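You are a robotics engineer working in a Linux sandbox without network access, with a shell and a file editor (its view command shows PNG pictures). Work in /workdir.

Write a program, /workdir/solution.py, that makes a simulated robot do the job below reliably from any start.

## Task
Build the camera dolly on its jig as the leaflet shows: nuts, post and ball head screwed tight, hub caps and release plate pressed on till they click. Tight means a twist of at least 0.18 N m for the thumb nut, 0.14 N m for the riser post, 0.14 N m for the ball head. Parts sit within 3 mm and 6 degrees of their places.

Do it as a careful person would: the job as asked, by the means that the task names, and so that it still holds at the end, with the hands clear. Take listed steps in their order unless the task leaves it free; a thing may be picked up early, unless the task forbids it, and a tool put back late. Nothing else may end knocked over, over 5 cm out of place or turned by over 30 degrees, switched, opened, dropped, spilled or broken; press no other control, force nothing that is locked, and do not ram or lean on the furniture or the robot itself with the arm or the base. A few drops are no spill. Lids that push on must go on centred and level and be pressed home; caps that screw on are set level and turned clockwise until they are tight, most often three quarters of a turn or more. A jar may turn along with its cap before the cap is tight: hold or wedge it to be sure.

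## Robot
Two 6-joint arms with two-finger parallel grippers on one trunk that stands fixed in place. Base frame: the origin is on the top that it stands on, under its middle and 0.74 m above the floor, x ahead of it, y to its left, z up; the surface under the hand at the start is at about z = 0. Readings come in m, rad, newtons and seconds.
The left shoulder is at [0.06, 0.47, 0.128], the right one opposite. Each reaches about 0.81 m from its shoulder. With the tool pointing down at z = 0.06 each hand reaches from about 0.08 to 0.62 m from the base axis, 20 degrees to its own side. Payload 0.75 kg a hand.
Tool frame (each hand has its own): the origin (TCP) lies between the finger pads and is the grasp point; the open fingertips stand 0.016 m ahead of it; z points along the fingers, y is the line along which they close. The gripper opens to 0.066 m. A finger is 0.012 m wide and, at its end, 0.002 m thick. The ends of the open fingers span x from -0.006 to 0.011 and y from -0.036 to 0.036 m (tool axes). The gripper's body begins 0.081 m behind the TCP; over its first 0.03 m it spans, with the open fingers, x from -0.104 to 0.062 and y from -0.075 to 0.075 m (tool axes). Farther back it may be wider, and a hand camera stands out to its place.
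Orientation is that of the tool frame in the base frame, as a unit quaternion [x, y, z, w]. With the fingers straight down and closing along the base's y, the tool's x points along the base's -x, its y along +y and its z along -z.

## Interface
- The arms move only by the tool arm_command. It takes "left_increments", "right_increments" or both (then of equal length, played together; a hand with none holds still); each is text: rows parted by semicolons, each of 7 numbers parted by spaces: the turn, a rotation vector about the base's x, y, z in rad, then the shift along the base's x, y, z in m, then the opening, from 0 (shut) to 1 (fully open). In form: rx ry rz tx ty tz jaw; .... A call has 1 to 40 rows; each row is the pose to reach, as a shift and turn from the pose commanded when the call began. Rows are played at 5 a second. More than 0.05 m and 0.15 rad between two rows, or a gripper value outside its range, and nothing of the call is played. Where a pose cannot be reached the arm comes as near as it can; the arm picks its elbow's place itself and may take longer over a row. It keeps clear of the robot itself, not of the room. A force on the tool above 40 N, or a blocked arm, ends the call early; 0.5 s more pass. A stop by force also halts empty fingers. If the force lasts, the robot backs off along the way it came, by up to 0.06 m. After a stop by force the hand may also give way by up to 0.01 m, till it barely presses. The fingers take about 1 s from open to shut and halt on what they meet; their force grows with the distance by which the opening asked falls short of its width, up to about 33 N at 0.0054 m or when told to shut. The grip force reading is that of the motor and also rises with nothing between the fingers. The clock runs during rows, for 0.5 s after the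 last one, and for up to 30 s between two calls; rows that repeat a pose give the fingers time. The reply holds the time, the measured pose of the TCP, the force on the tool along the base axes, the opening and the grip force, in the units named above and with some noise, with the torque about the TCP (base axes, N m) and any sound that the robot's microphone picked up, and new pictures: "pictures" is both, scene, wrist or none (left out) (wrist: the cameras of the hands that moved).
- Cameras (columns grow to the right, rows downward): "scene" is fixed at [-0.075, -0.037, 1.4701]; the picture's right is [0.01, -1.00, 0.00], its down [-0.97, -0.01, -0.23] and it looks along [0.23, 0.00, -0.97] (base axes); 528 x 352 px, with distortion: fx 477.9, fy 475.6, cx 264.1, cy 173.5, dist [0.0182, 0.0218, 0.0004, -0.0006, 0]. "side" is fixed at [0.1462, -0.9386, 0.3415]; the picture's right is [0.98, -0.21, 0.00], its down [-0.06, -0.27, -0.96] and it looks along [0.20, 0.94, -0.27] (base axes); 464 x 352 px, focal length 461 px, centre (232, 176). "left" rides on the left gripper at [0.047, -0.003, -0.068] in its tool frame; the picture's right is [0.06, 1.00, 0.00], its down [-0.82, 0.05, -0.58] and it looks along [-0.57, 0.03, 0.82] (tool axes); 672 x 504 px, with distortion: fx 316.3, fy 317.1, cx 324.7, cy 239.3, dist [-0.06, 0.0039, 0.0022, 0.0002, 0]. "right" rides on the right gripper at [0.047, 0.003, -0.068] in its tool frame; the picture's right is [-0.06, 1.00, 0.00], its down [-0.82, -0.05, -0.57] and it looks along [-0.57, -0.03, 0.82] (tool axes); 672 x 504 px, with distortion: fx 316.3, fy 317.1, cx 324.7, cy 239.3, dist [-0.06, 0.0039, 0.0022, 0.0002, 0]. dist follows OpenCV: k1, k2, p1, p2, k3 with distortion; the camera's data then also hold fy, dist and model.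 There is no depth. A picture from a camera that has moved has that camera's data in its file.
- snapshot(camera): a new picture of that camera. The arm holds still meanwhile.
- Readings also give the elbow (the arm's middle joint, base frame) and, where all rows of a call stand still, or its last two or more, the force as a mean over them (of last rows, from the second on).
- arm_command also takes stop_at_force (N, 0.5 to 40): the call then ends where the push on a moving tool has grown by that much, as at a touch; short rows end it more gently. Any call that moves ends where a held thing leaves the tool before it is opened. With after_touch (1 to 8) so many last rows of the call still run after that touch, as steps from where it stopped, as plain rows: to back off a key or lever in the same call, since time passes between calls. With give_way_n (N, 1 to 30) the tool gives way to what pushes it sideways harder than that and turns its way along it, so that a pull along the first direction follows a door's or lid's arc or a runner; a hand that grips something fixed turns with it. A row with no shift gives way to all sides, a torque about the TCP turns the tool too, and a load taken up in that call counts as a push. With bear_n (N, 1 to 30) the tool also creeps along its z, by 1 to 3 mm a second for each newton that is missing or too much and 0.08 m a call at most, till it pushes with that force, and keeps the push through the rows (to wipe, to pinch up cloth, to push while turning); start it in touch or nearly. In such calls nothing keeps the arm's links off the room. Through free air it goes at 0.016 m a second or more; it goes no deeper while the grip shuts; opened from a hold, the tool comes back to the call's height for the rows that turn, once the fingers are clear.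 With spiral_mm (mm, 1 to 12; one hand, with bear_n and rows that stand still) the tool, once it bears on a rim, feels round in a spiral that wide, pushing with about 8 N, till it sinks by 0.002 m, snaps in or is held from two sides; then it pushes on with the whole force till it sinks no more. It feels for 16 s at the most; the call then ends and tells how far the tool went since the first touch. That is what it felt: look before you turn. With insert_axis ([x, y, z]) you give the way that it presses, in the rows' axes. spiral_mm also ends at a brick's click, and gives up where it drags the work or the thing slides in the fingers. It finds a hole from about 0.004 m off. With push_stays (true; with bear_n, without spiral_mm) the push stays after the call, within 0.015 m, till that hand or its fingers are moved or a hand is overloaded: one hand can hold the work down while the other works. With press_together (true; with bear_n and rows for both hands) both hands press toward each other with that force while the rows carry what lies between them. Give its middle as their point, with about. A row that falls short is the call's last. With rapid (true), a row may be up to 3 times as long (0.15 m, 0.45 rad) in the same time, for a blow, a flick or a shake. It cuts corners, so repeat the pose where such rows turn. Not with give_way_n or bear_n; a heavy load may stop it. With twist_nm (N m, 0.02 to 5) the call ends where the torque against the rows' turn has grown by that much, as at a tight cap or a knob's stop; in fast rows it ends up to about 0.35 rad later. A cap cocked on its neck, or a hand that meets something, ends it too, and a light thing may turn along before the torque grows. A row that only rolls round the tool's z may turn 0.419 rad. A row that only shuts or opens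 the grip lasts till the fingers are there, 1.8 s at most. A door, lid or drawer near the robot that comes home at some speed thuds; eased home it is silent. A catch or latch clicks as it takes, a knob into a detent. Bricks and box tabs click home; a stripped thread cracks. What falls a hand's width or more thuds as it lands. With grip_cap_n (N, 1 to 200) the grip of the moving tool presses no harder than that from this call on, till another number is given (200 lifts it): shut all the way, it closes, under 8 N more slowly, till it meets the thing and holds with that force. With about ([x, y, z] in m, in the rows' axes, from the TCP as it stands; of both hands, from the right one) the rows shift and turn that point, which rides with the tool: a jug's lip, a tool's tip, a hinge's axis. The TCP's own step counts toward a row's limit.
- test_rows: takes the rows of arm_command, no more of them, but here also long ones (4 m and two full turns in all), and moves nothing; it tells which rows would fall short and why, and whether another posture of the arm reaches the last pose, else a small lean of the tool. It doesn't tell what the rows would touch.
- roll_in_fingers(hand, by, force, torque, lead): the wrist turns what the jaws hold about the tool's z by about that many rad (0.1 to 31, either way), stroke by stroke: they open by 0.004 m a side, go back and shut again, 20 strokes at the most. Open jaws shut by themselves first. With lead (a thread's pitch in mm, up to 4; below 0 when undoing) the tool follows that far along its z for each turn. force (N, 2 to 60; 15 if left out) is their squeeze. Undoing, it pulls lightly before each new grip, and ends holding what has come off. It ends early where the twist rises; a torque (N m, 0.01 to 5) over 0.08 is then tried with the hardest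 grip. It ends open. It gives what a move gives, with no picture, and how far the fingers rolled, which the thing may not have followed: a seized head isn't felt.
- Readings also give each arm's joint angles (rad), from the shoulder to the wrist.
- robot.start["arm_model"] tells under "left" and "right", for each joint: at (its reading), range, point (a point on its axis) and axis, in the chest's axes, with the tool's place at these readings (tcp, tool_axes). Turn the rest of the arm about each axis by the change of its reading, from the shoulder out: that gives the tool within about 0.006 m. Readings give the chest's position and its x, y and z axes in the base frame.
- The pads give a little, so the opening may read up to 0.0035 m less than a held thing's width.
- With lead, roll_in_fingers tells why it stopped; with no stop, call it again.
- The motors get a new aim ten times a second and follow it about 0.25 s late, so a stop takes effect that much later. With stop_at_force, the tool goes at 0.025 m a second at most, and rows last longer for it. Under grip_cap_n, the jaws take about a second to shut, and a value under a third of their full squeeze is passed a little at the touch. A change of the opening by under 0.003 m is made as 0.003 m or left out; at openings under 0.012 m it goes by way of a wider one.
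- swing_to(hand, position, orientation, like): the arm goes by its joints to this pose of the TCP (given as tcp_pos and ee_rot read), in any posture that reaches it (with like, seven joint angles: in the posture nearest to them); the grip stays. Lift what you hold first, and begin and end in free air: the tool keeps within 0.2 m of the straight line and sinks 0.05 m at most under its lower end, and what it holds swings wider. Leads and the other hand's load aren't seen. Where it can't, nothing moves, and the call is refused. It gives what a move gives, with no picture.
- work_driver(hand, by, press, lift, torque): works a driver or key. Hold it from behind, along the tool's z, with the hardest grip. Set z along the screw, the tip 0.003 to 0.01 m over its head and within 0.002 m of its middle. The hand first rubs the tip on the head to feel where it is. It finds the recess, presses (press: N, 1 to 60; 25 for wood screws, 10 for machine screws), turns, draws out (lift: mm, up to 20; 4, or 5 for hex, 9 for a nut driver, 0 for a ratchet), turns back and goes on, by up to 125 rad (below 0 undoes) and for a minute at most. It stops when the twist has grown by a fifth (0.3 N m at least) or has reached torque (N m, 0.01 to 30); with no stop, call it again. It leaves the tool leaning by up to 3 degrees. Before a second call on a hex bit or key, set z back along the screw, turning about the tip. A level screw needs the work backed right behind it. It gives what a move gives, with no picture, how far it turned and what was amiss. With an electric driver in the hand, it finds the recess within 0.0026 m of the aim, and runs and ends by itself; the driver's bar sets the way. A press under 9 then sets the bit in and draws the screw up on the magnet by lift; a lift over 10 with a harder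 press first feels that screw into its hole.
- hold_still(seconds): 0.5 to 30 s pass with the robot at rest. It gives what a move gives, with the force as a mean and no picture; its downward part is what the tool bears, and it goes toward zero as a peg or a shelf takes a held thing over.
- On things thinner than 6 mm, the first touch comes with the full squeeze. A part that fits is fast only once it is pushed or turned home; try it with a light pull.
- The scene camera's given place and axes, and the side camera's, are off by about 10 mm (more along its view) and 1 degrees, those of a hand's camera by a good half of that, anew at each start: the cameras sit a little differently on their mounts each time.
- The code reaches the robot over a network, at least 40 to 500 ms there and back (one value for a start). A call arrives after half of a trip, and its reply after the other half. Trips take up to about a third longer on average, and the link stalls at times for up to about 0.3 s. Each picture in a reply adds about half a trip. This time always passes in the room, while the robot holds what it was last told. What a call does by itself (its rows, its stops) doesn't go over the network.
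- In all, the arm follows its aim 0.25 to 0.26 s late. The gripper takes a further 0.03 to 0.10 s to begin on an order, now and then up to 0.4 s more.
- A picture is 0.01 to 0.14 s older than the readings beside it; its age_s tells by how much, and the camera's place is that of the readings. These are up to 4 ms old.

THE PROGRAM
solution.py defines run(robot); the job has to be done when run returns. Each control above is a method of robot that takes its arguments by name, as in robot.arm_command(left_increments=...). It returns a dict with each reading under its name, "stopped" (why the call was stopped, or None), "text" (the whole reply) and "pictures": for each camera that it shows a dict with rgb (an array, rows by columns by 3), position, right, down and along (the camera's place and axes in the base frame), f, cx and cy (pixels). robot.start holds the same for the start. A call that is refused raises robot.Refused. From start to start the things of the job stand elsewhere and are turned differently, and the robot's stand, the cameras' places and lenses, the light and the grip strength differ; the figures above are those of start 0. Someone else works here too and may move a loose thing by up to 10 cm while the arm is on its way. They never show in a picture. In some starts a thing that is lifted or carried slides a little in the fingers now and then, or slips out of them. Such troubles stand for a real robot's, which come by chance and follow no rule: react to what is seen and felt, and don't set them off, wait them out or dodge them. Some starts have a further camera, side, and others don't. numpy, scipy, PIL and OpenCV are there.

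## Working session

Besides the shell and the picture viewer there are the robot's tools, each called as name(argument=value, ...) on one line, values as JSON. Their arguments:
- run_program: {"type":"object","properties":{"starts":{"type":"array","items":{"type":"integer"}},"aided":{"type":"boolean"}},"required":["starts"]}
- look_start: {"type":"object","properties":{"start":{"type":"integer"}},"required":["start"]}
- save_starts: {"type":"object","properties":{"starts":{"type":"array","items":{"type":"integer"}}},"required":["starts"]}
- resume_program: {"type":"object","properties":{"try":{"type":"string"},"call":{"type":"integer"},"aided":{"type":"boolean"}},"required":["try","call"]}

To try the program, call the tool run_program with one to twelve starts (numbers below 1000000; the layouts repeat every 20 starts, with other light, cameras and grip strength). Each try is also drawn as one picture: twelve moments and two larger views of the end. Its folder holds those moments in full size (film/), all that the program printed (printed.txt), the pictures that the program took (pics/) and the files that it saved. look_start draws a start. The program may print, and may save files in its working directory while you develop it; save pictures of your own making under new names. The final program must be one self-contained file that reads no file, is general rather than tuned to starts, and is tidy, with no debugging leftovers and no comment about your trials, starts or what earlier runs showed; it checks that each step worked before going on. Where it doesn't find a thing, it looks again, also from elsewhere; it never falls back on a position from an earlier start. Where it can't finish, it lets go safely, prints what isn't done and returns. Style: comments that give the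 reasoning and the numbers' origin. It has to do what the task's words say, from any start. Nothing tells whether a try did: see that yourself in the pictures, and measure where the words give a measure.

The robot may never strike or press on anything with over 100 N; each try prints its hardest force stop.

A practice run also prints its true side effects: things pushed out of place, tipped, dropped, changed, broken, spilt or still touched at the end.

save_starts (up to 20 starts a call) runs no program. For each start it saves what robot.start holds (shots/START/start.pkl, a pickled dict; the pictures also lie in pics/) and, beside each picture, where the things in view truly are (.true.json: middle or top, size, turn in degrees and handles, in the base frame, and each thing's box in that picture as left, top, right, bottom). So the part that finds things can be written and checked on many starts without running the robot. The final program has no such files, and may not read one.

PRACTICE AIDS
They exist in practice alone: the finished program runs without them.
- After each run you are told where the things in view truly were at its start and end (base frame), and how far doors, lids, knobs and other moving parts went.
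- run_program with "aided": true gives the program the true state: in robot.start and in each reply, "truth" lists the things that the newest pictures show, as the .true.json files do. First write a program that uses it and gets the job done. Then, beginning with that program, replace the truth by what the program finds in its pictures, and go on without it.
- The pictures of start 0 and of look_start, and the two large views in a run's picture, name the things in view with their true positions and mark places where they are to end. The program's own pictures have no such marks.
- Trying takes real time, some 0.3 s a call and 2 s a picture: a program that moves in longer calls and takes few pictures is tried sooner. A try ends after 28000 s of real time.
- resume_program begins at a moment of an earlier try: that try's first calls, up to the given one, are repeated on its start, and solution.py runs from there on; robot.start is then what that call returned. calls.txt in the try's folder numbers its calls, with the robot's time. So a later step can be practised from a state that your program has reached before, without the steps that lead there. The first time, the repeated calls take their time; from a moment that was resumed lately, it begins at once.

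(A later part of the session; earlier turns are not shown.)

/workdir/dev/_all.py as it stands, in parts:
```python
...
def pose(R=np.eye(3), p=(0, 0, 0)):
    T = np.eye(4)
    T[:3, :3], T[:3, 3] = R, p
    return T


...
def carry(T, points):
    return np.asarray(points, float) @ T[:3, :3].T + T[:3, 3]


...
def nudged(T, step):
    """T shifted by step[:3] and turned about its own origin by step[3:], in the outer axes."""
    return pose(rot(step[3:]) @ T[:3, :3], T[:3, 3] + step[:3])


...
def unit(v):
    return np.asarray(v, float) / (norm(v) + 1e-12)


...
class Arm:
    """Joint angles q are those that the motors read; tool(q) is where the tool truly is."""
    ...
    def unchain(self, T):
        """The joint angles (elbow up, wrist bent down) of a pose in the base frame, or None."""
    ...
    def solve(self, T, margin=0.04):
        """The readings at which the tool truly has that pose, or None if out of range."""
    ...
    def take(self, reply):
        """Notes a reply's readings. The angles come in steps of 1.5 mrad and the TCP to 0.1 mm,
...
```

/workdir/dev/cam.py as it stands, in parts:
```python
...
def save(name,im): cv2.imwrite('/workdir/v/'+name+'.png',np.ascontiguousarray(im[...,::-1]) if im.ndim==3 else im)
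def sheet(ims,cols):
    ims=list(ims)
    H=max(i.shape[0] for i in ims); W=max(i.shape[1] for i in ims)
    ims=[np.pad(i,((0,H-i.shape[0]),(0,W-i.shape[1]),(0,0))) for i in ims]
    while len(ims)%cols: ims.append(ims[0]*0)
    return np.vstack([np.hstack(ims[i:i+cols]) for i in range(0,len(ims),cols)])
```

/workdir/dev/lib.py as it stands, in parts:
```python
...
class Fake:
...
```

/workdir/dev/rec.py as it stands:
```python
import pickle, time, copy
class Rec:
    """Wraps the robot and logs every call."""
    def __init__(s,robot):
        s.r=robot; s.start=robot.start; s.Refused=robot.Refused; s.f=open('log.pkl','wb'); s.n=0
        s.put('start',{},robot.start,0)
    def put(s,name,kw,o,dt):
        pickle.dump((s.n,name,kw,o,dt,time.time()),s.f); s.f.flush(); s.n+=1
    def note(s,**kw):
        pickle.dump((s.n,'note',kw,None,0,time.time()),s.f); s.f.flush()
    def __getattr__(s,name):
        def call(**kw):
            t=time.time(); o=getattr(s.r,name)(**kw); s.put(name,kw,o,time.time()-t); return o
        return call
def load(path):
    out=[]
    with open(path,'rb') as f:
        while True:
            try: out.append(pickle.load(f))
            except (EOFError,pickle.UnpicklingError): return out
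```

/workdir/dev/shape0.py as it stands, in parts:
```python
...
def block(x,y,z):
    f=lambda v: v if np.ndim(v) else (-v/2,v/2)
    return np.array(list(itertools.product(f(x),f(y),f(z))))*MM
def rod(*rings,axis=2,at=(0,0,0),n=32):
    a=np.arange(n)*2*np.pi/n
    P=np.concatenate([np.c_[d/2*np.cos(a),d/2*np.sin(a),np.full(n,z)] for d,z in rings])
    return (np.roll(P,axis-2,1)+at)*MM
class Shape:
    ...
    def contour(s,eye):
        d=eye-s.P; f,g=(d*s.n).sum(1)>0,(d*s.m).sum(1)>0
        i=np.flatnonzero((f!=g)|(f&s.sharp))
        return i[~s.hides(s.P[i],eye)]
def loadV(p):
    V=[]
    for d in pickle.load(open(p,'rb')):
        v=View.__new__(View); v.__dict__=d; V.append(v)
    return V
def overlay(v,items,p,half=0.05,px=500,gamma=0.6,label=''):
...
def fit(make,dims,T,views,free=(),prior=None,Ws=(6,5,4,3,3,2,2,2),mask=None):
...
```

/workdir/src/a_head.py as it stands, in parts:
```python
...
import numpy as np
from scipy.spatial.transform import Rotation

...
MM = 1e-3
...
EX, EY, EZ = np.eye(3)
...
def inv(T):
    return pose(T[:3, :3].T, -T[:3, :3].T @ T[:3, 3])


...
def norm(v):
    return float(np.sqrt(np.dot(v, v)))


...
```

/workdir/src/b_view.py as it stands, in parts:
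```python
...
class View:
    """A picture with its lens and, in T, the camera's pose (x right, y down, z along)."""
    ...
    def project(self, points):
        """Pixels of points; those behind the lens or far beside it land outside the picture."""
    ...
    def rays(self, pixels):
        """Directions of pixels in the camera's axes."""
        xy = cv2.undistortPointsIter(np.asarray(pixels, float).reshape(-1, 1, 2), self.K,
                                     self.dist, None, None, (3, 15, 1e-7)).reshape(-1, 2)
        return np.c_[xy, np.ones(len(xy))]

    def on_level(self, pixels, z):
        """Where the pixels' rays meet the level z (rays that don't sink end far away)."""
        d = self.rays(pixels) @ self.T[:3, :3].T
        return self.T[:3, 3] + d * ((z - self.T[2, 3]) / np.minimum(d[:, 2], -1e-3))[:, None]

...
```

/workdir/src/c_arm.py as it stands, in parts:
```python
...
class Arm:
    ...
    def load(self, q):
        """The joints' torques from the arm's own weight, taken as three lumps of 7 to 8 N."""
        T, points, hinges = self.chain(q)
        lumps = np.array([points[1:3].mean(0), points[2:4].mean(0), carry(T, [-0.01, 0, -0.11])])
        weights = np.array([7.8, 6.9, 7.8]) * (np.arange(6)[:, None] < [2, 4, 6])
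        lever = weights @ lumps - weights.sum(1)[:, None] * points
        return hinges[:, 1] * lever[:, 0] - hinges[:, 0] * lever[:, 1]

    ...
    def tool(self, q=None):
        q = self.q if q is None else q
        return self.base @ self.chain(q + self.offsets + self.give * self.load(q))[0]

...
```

View /workdir/v/a.png

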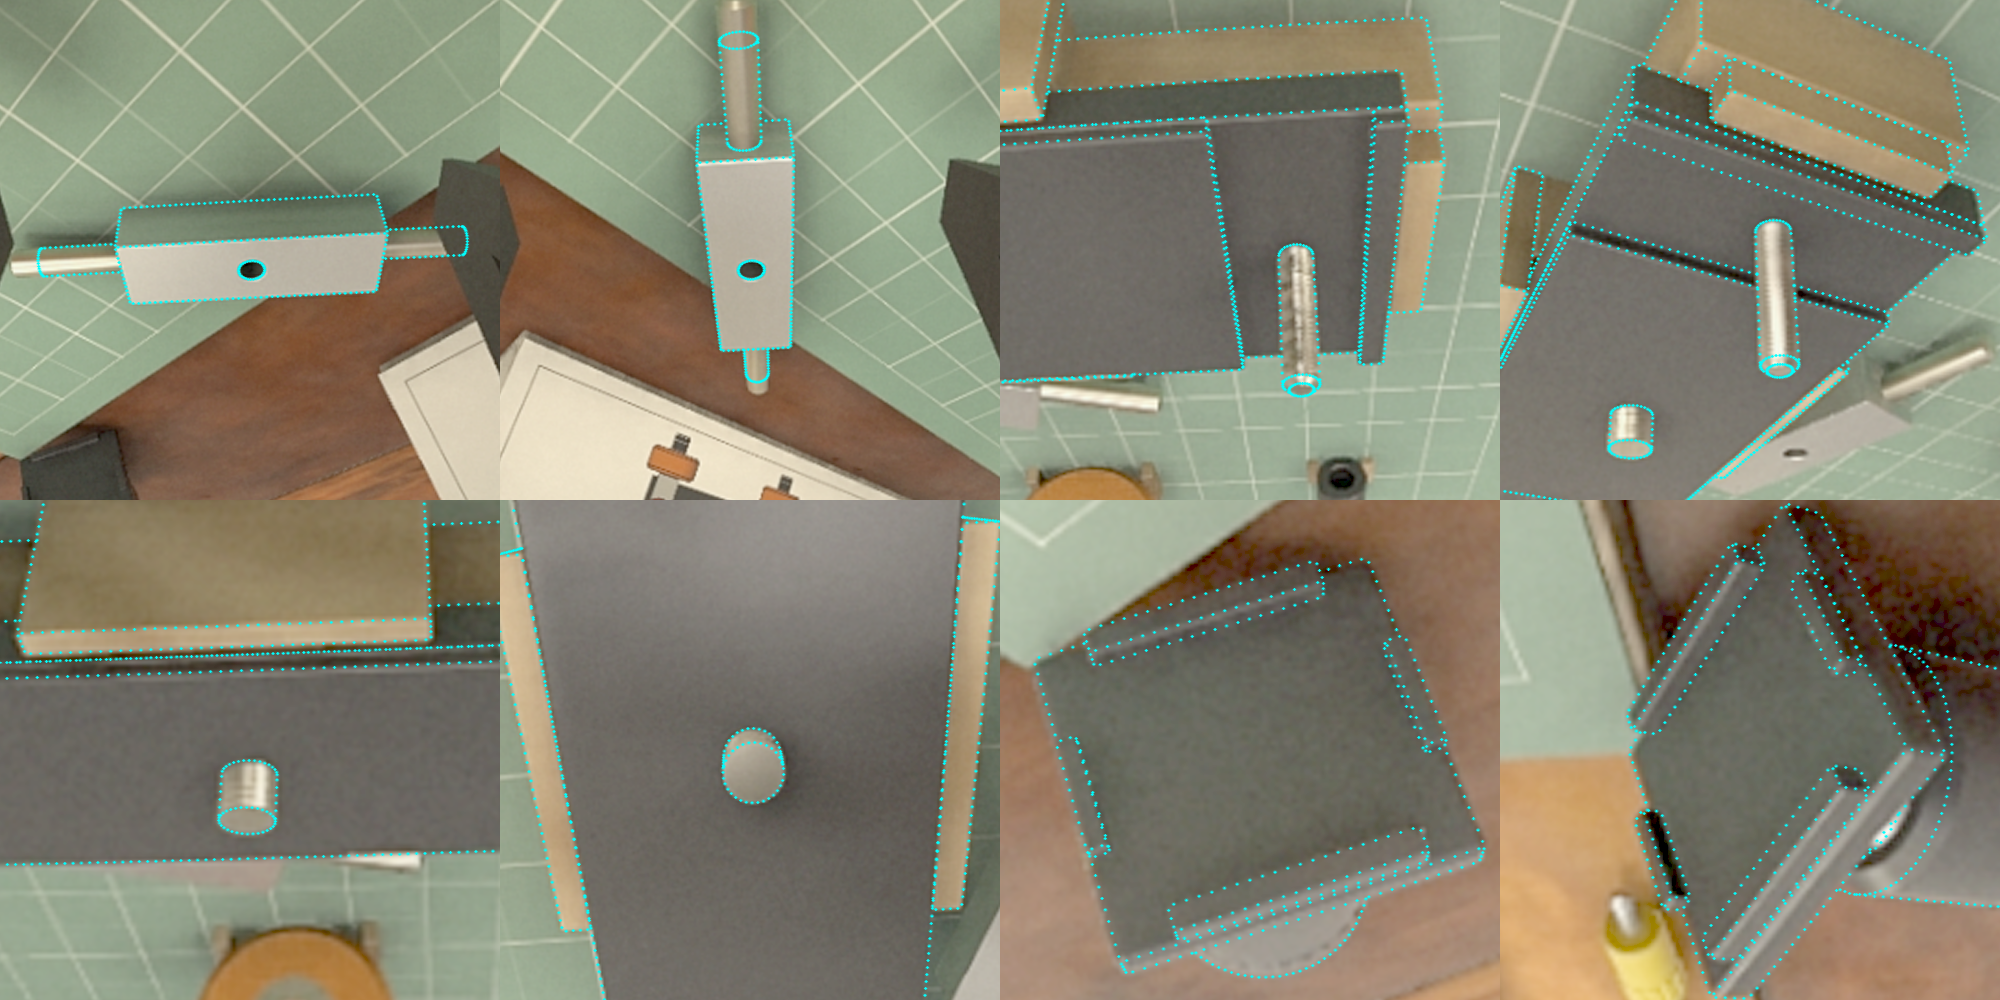

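View /workdir/v/b.png

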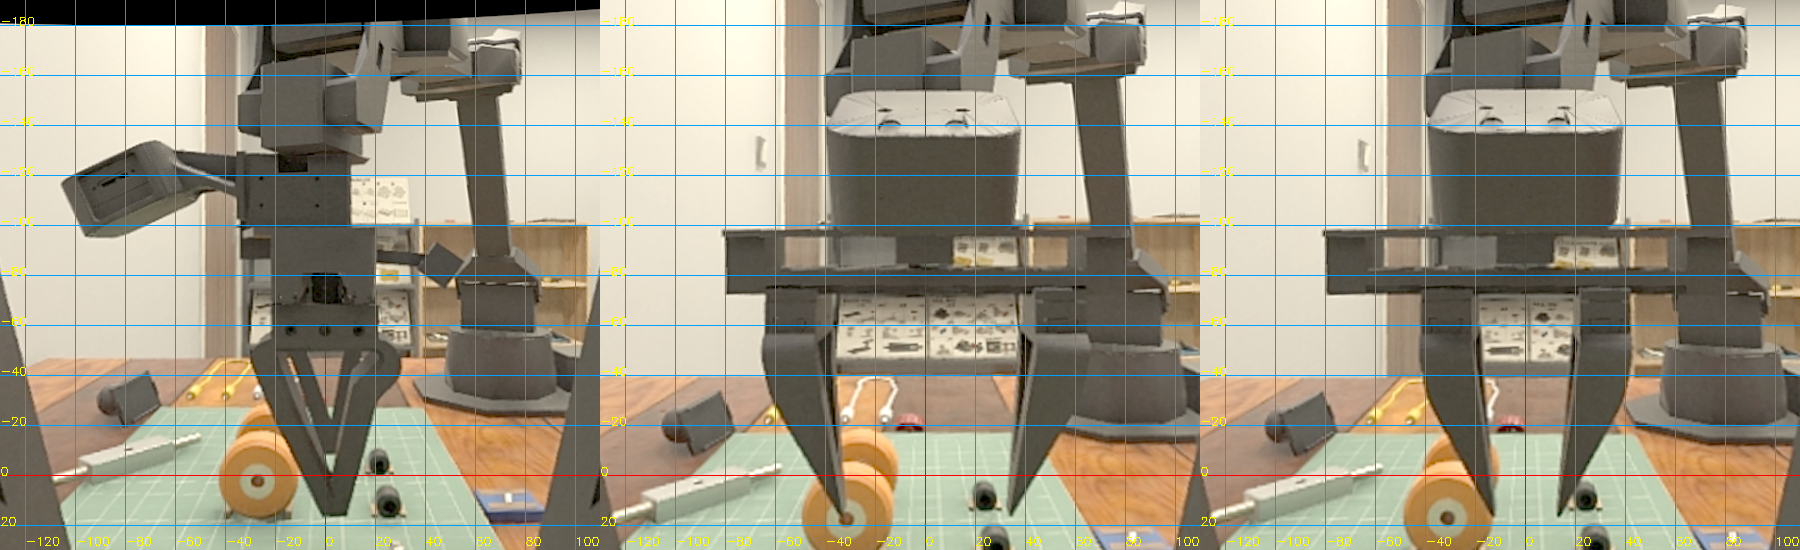

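```bash
cd /workdir/dev && cat > m4.py <<'EOF'
from shape0 import *
import inspect
V=loadV('V6.pkl'); org=np.array([0.315,0.025,0])
ims=[]; D0=lambda f:{k:p.default for k,p in inspect.signature(f).parameters.items()}
def axle(A=70,B=22,H=16,p=8,L=134,b=7,pz=8): return Shape(block(A,B,(0,H)),*[rod((p,s*A/2),(p,s*(L/2-1)),(p-2,s*L/2),axis=0,at=(0,0,pz)) for s in (1,-1)],marks=[(rod((b,H)),EZ)])
d,T=fit(axle,D0(axle),pose(rot(EZ*(-132)*DEG),[0.433,-0.2,0.011]-org),[V[i] for i in (34,35,14,15)],('L',),Ws=(5,4,4,3,3,3,2,2,2,2),prior=[.01,.01,1e-5,1e-3,1e-3,.1])
ims+=[overlay(V[i],[(axle(**d),T)],carry(T,[s*.06,0,.008]),.02,400) for i,s in ((34,1),(35,1),(15,1),(15,-1))]
def cradle(a=17,b=21,w=18,h=18): return Shape(block((a,b),w,(11,h)),block((-b,-a),w,(11,h)))
T=pose(np.eye(3),[0.005,-.22,0]); ims+=[overlay(V[i],[(cradle(),T)],[0.005,-.22,.02],.035,400) for i in (14,15,18)]
T=pose(np.eye(3),[-.08,-.22,0]); ims+=[overlay(V[i],[(cradle(6.5,10.5,14,14),T)],[-.08,-.22,.016],.02,400) for i in (14,18,19)]
def finger(w,s):
    P=np.array([(x,y,z) for z,x0,x1,y0,y1 in ((16,-3,9,0,2),(0,-9,15,.8,10),(-20,-17,22,1.8,20),(-42,-27,30,3,29),(-55,-27,25,3.7,30)) for x in (x0,x1) for y in (y0,y1)],float)
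    P[:,1]=s*(P[:,1]+w*500); return P*MM
for i in (34,48,37):
    v=V[i]; im=(255*(v.rgb/255.)**.5).astype(np.uint8); sh=Shape(finger(v.width,1),finger(v.width,-1)); T=v.tool
    k=sh.contour(carry(inv(T),v.T[:3,3]))
    for u in v.project(carry(T,sh.P[k])): cv2.circle(im,(int(u[0]*16),int(u[1]*16)),14,(0,255,255),-1,cv2.LINE_AA,4)
    V[i].im=im
save('a',np.vstack([sheet(ims,5),np.hstack([V[i].im for i in (34,48,37)])[:,:2000]]))
def tri(obs):
    A=np.zeros((3,3)); b=np.zeros(3)
    for v,u in obs:
        d=unit(v.rays([u])[0]@v.T[:3,:3].T); M=np.eye(3)-np.outer(d,d); A+=M; b+=M@v.T[:3,3]
    return np.linalg.solve(A,b)
print(V[34].on_level([[408,256]],0.0)*1e3, V[12].on_level([[355,308],[45,268]],0)*1e3, V[14].on_level([[289,358]],0)*1e3)
EOF
python m4.py
```

```text
{'A': 70.0, 'B': 22.0, 'H': 16.0, 'p': 8.0, 'L': 134.61, 'b': 7.0, 'pz': 8.0} at [ 117.89 -225.03   11.00] z [-0.00  0.00  1.00] x [-0.67 -0.74  0.00] res [0.33 0.27 0.32 0.33]
[[ 209.94 -239.23    0.00]] [[ 203.25  181.66    0.00]
 [ 221.35 -189.51    0.00]] [[ 222.03 -245.13    0.00]]
```

View /workdir/v/a.png

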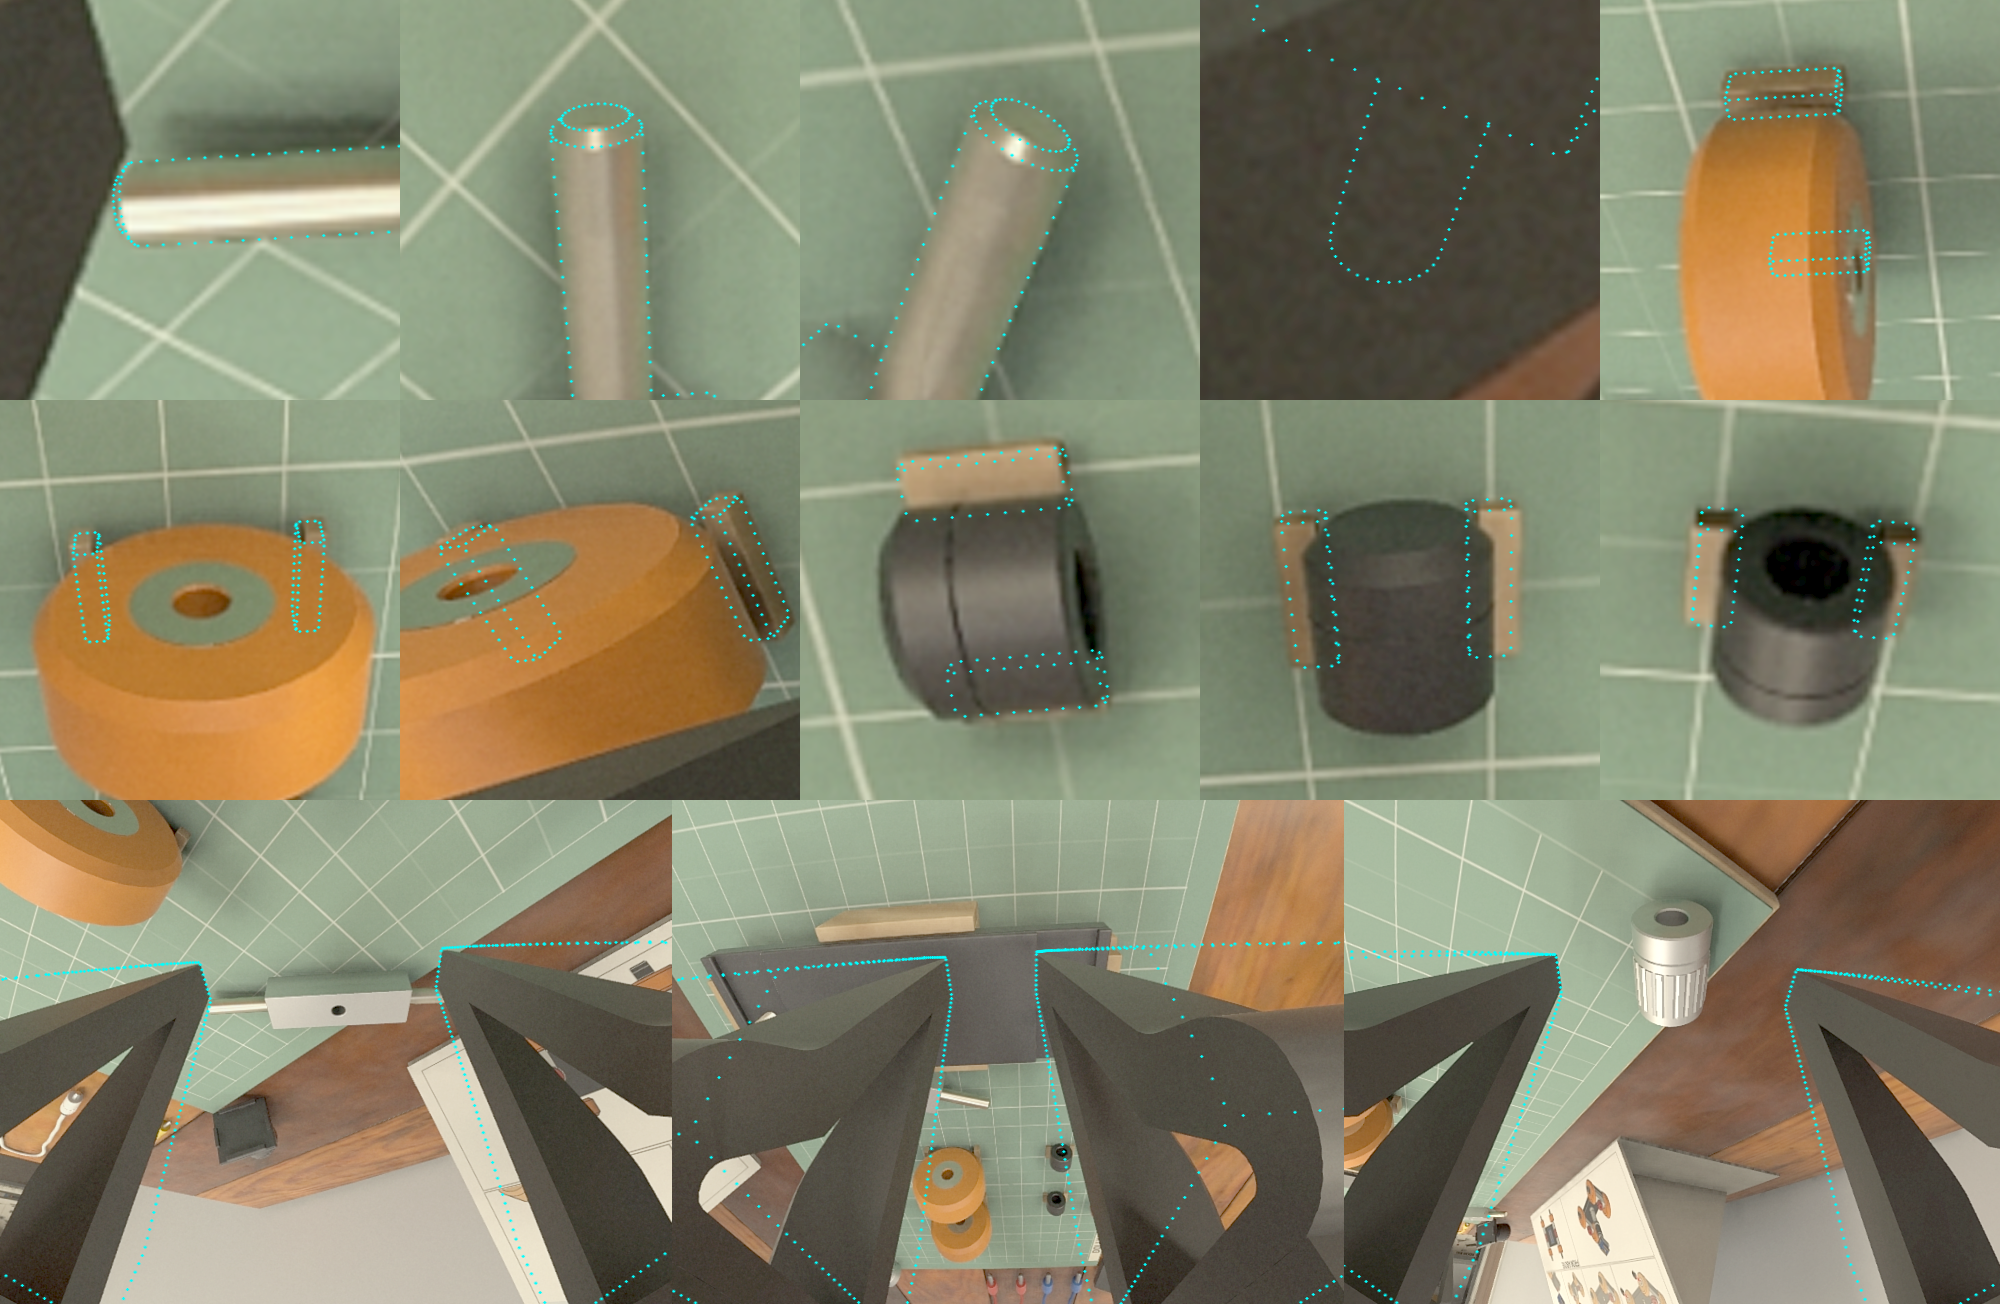

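```bash
cd /workdir && sed -i 's/^from scipy.spatial.transform import Rotation/from scipy.spatial import ConvexHull\nfrom scipy.spatial.transform import Rotation/' src/a_head.py && git mv 2>/dev/null; mv src/c_arm.py src/e_arm.py && cat > src/c_shape.py <<'EOF'


# ---------------------------------------------------------------------------------------------
# Shapes, as unions of convex solids. Sizes are in mm, measured with the hand cameras.
# ---------------------------------------------------------------------------------------------

def block(*spans):
    """A box's corners; a span is (from, to) or a width about the middle."""
    return np.array(list(itertools.product(*[s if np.ndim(s) else (-s / 2, s / 2)
                                             for s in spans]))) * MM


def rod(*rings, axis=2, at=(0, 0, 0)):
    """A turned solid's corners, from rings of (diameter, place along the axis)."""
    a = np.arange(24) * np.pi / 12
    points = [np.c_[d / 2 * np.cos(a), d / 2 * np.sin(a), np.full(24, z)] for d, z in rings]
    return (np.roll(np.concatenate(points), axis - 2, 1) + at) * MM


class Shape:
    """marks are outlines drawn on its faces (holes, pads), each with that face's normal."""

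    def __init__(self, *solids, marks=(), spacing=1.6 * MM):
        self.solids, self.corners, self.faces = solids, np.concatenate(solids), []
        edges = [(a, b, n, n) for ring, n in marks for a, b in zip(ring, np.roll(ring, 1, 0))]
        for points in solids:
            hull = ConvexHull(points)
            self.faces.append(np.unique(hull.equations.round(7), axis=0))
            for i, j in np.argwhere(hull.neighbors > np.arange(hull.nsimplex)[:, None]):
                n, m = hull.equations[[i, hull.neighbors[i, j]], :3]
                if n @ m < 0.9999:
                    edges.append((*points[np.delete(hull.simplices[i], j)], n, m))
        samples = []
        for a, b, n, m in edges:
            count = int(norm(b - a) / spacing) + 1
            samples += [(a + (b - a) * (k + 0.5) / count, (b - a) / count, n, m)
                        for k in range(count)]
        # Points along the edges, the stretch that each stands for, and the faces that meet there.
        self.points, self.stretch, self.n, self.m = np.array(samples).transpose(1, 0, 2)
        cosine = (self.n * self.m).sum(1)
        self.sharp = (cosine < 0.87) | (cosine > 0.99999)
        self.low, self.high = self.corners.min(0), self.corners.max(0)
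        self.middle = (self.low + self.high) / 2
        self.radius = np.linalg.norm(self.corners - self.middle, axis=1).max()

    def distance(self, points):
        """How far points lie outside, at least."""
        return np.min([(points @ f[:, :3].T + f[:, 3]).max(-1) for f in self.faces], 0)

    def hides(self, points, eye):
        hidden = np.zeros(len(points), bool)
        for f in self.faces:
            a, b = points @ f[:, :3].T + f[:, 3] + 1e-4, f[:, :3] @ eye + f[:, 3] + 1e-4
            t = a / (a - b + 1e-15)
            hidden |= (np.where(a > b, t, 0).max(1, initial=0)
                       < np.where(a > b, 1, t).min(1, initial=1))
        return hidden

    def contour(self, eye):
        """Which edge points show from there, and for those on an outline the way out of it."""
        ray = eye - self.points
        one, other = (ray * self.n).sum(1) > 0, (ray * self.m).sum(1) > 0
        i = np.flatnonzero((one != other) | (one & self.sharp))
        i = i[~self.hides(self.points[i], eye)]
        return i, (self.n + self.m)[i] * (one != other)[i, None]


# A part's z axis points back along the way that it goes on, from the face that leads.
AXLE = Shape(block(70, 22, (0, 16)),
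             *[rod((8, 35 * s), (8, 66.3 * s), (6, 67.3 * s), axis=0, at=(0, 0, 8))
               for s in (1, -1)], marks=[(rod((7, 16)), EZ), (rod((7, 0)), -EZ)])
NUT = Shape(rod((26, 4), (28, 5), (28, 13), (26, 14)), rod((15, 0), (15, 4)),
            marks=[(rod((6.6, 14)), EZ), (rod((6.6, 0)), -EZ)])
WHEEL = Shape(rod((46, 0), (52, 3), (52, 19), (46, 22)),
              marks=[(rod((d, z)), n) for d in (8.2, 22) for z, n in ((0, -EZ), (22, EZ))])
CAP = Shape(rod((16.3, 0), (16.3, 14), (12.5, 16)), marks=[(rod((8, 0)), -EZ)])
POST = Shape(rod((24.8, 0), (24.8, 36)), rod((9.5, 36), (9.5, 44)), marks=[(rod((9.5, 0)), -EZ)])
HEAD = Shape(rod((34.2, 0), (34.2, 33), (26, 36)), rod((23, 36), (17, 40), (10, 42.5)),
             rod((10, 42), (10, 46.7)), block(46.7, 43.4, (46.7, 52.5)),
             *[block(32, (17.8 * s, 21.2 * s), (52.5, 56.5)) for s in (1, -1)],
             *[block((20.8 * s, 23.3 * s), 15, (52.5, 55.3)) for s in (1, -1)],
             marks=[(rod((9.5, 0)), -EZ)])
PLATE = Shape(block(40, 34, (0, 9)), rod((6.4, 9), (6.4, 14.3)),
              marks=[(block(34, (6 * s, 14 * s), (9, 9))[[0, 2, 6, 4]], EZ) for s in (1, -1)])

# The deck and its jig, in the mat's frame.
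STUD_X, CHANNEL_Z, DECK_Z = 68 * MM, 41.5 * MM, 44.5 * MM
DECK = Shape(block(170, 64, (33.5, 41.5)), block(112, 64, (41.5, 44.5)),
             *[block((80 * s, 85 * s), 64, (41.5, 44.5)) for s in (1, -1)],
             *[rod((6, 41.5), (6, 68), (4, 69), at=(68 * s, 0, 0)) for s in (1, -1)],
             rod((9.5, 44.5), (9.5, 53)))
JIG = Shape(block(184, 49, (11, 33.5)),
            *[block(64, (32.7 * s, 38.5 * s), (11, 40.5)) for s in (1, -1)],
            *[block((85.7 * s, 92 * s), 40, (33.5, 40.5)) for s in (1, -1)])


def finger(side):
    """A shut finger in the tool's frame. Only its end is pad; behind that it falls back."""
    def solid(*sections):
        return np.concatenate([block(x, (y[0] * side, y[1] * side), (z, z))
                               for z, x, y in sections])
    return Shape(solid((16, (-3, 9), (0, 2)), (0, (-8.5, 12.5), (1.5, 9.5)),
                       (-22, (-16, 17), (3.5, 20)), (-55, (-27, 22), (6, 30))),
                 solid((-26, (10, 20), (5, 21)), (-40, (10, 30), (5, 29)),
                       (-75, (-22, 24), (5, 31))), spacing=3 * MM)


FINGERS = {1: finger(1), -1: finger(-1)}
# The fingers' rail, the hand's camera, the housing on the other side, and the wrist.
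HAND = Shape(block((-24, 22), 152, (-97, -72)), block((20, 62), 34, (-95, -68)),
             block((-106, -35), 56, (-136, -94)), block((-36, 26), 70, (-200, -97)),
             spacing=7 * MM)
EOF
cd dev && cat > m5.py <<'EOF'
from lib import *
def loadV(p):
    V=[]
    for d in pickle.load(open(p,'rb')):
        v=View.__new__(View); v.__dict__=d; V.append(v)
    return V
V=loadV('V6.pkl'); ims=[]
for i in (34,48,37,47):
    v=V[i]; im=(255*(v.rgb/255.)**.5).astype(np.uint8)
    items=[(FINGERS[s],v.tool@pose(p=EY*s*v.width/2)) for s in (1,-1)]
    if i==47: T=v.tools['right']; items=[(FINGERS[s],T@pose(p=EY*s*.033)) for s in (1,-1)]+[(HAND,T)]
    for sh,T in items:
        k=sh.contour(carry(inv(T),v.T[:3,3]))[0]
        for u in v.project(carry(T,sh.points[k])): cv2.circle(im,(int(u[0]*16),int(u[1]*16)),14,(0,255,255),-1,cv2.LINE_AA,4)
    ims.append(im)
save('a',sheet(ims,2))
EOF
time python m5.py
```

```text
real	0m0.986s
user	0m0.677s
sys	0m0.153s
```

View /workdir/v/a.png

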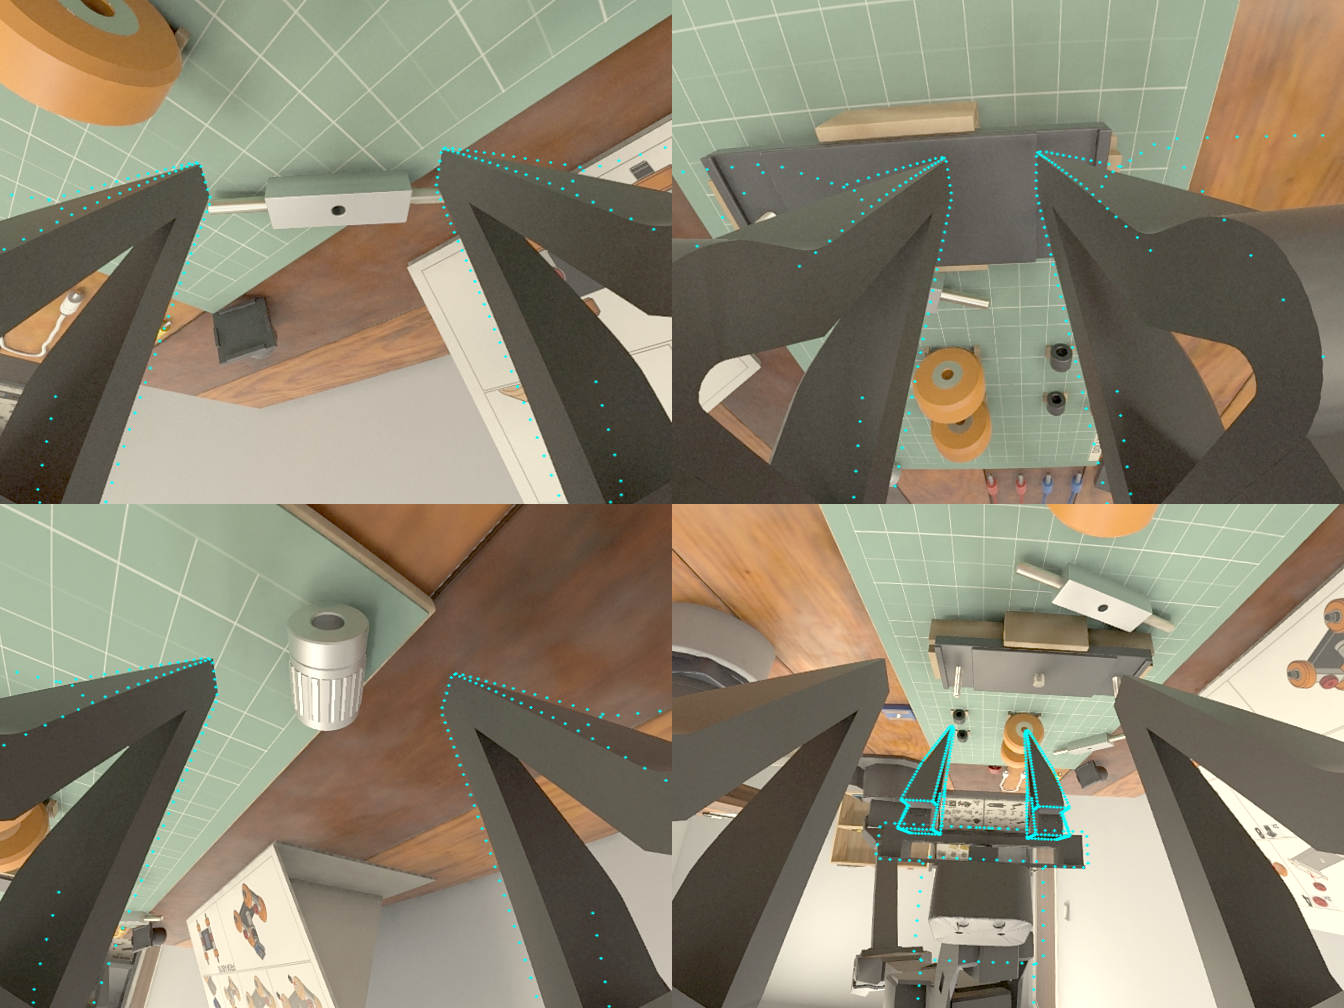

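```bash
cd /workdir/dev && cat > t3.py <<'EOF'
from lib import *
import sys
def moves(path):
    log=load(path); st=log[0][3]; arms={h:Arm(Fake(st),h) for h in ('left','right')}; cmd={}; out={h:[] for h in arms}
    for n,name,kw,o,dt,tm in log:
        if name=='swing_to': cmd[kw['hand']]=pose(Rotation.from_quat(kw['orientation']).as_matrix(),kw['position'])
        if name=='arm_command':
            for h,a in arms.items():
                if h+'_increments' in kw and h in cmd:
                    R=np.array([[float(x) for x in r.split()] for r in kw[h+'_increments'].split(';')])
                    aims=[a.unchain(nudged(cmd[h],np.r_[r[3:6],r[:3]])) for r in R]; cmd[h]=nudged(cmd[h],np.r_[R[-1,3:6],R[-1,:3]])
                    a.take(o)
                    if len(aims)>3: out[h].append((aims[-1],aims[-3]-aims[-4],a.q,a.load(a.q)))
    return out
for h,M in moves('/workdir/runs/006_start0/log.pkl').items():
    aim,step,q,ld=map(np.array,zip(*M))
    for j in range(6):
        k=np.abs(step[:,j])>0.003; s=np.sign(step[k,j])
        A=np.c_[s,s*np.abs(ld[k,j])*(j==1),-ld[k,j]*(j in (1,2,3,4)),np.ones(k.sum())*(j in (0,5)),step[k,j]]; y=(aim-q)[k,j]*1e3
        x=np.linalg.lstsq(A,y,rcond=None)[0]; print(h,j,k.sum(),x,'rms %.2f'%np.std(y-A@x), 'load',ld[:,j].min().round(2),ld[:,j].max().round(2))
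        if h=='right': print('     ',' '.join('%.0f:%.1f'%(a*1e3,b) for a,b in sorted(zip(step[:,j],(aim-q)[:,j]*1e3))))
EOF
python t3.py
```

```text
left 0 6 [ -2.98   0.00   0.00  -1.27 206.32] rms 1.21 load -0.0 -0.0
left 1 9 [ 7.17  1.01  3.12  0.00 86.02] rms 3.41 load 2.13 5.94
left 2 9 [-0.64  0.00 -0.99  0.00 13.74] rms 3.76 load 2.47 3.42
left 3 8 [ 2.05  0.00  9.00  0.00 47.11] rms 0.89 load -0.37 0.22
left 4 9 [ 4.15  0.00  6.44  0.00 33.08] rms 2.97 load -0.3 0.14
left 5 9 [ 3.32 -0.00  0.00  2.34 51.14] rms 3.17 load -0.01 0.0
right 0 19 [-0.60 -0.00  0.00 -0.47 72.58] rms 1.98 load 0.0 0.0
      -40:0.4 -23:-3.4 -22:-2.8 -17:-2.9 -4:-0.9 -4:2.0 -4:-3.0 -4:-0.4 -3:0.7 -3:2.6 -3:-0.8 -2:-0.5 -2:1.1 -2:-3.2 -1:1.3 -0:0.4 -0:-0.8 -0:2.7 -0:0.6 0:-1.0 0:-0.9 0:0.2 0:-3.8 0:-2.5 2:-0.4 2:3.0 2:-2.5 2:1.2 4:1.3 4:-0.7 4:-1.0 4:-1.8 4:2.5 4:-1.9 5:-4.8 15:0.6 48:2.9
right 1 35 [ 3.89  2.12  2.95  0.00 -3.25] rms 6.52 load 1.72 8.33
      -63:-56.3 -56:-42.1 -50:1.8 -49:-52.3 -48:-25.3 -6:-47.3 -0:-3.8 0:-2.8 4:-5.3 17:-6.0 17:1.5 20:-1.5 21:1.8 22:1.3 22:4.6 26:1.6 31:-3.8 35:-3.1 39:-4.2 39:-0.1 40:-3.9 40:-2.3 41:-2.6 41:2.6 43:1.4 44:0.1 44:-0.8 46:4.1 47:-9.2 50:3.2 52:9.6 52:6.5 57:-1.2 65:-1.1 73:-2.2 81:-2.7 82:4.4
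right 2 34 [-1.11  0.00  0.21  0.00 69.73] rms 4.24 load 2.54 3.45
      -89:1.1 -68:-9.4 -25:-9.9 -5:6.7 -3:10.8 -1:2.7 0:-3.0 32:3.4 32:-0.0 35:4.0 35:1.7 36:2.6 43:4.9 45:-2.0 47:2.9 48:2.2 49:-0.8 53:0.4 53:4.3 55:-10.2 55:-4.1 59:6.4 61:3.4 62:-2.8 63:7.2 66:5.2 67:1.8 67:3.6 68:-0.2 69:3.8 77:-0.1 77:4.3 81:4.7 86:8.2 87:0.2 96:7.3 97:10.3
right 3 22 [  1.70  -0.00  21.29   0.00 -88.60] rms 3.48 load -0.18 0.3
      -22:3.7 -18:-9.6 -16:-0.2 -14:-0.8 -14:-7.0 -11:-8.3 -10:-3.6 -9:-4.9 -7:-2.5 -5:-1.3 -5:-6.3 -3:2.6 -2:-0.0 -2:-3.7 -1:-3.3 -1:-0.9 -1:-2.8 -1:3.3 -0:0.6 -0:1.0 -0:3.5 0:3.0 0:3.5 0:-2.7 0:-0.4 0:-1.9 5:-1.8 5:7.8 6:1.1 6:3.7 7:5.1 10:9.6 10:-3.7 14:8.2 19:-0.2 22:0.4 28:7.7
right 4 34 [ 1.26  0.00 16.65  0.00 51.19] rms 4.94 load -0.25 0.29
      -113:-15.6 -109:-19.9 -108:0.1 -108:-2.3 -105:-8.1 -98:-5.6 -93:-11.9 -91:-4.3 -90:-1.8 -88:-9.5 -82:-3.2 -78:-3.6 -76:-9.4 -74:-2.9 -72:-11.1 -72:-10.4 -72:-4.9 -71:-9.5 -67:-10.2 -67:-11.5 -64:0.8 -63:7.4 -62:-3.9 -58:-2.3 -55:-1.7 -51:-3.5 -47:-3.2 -44:-7.0 -43:-6.2 -38:0.3 -8:-10.8 -0:3.5 1:-9.0 3:-3.8 16:8.6 46:5.8 49:-6.0
right 5 37 [ 1.70 -0.00  0.00 -0.39  8.89] rms 5.16 load -0.0 0.0
      -127:1.5 -121:-4.5 -120:-2.2 -110:-1.2 -41:-1.3 -36:1.1 -26:-2.6 -20:-9.2 -18:-14.1 -11:7.5 -9:2.5 -9:-11.5 -9:-4.9 -6:-3.7 -6:1.1 -6:2.3 5:2.1 6:-2.1 6:-2.7 6:0.2 6:-5.5 6:-4.6 10:8.4 11:0.8 14:2.3 23:5.1 24:-1.1 24:6.1 25:7.5 25:-0.9 30:-7.1 31:-4.4 36:9.1 37:10.8 121:0.3 124:5.7 128:3.7
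```

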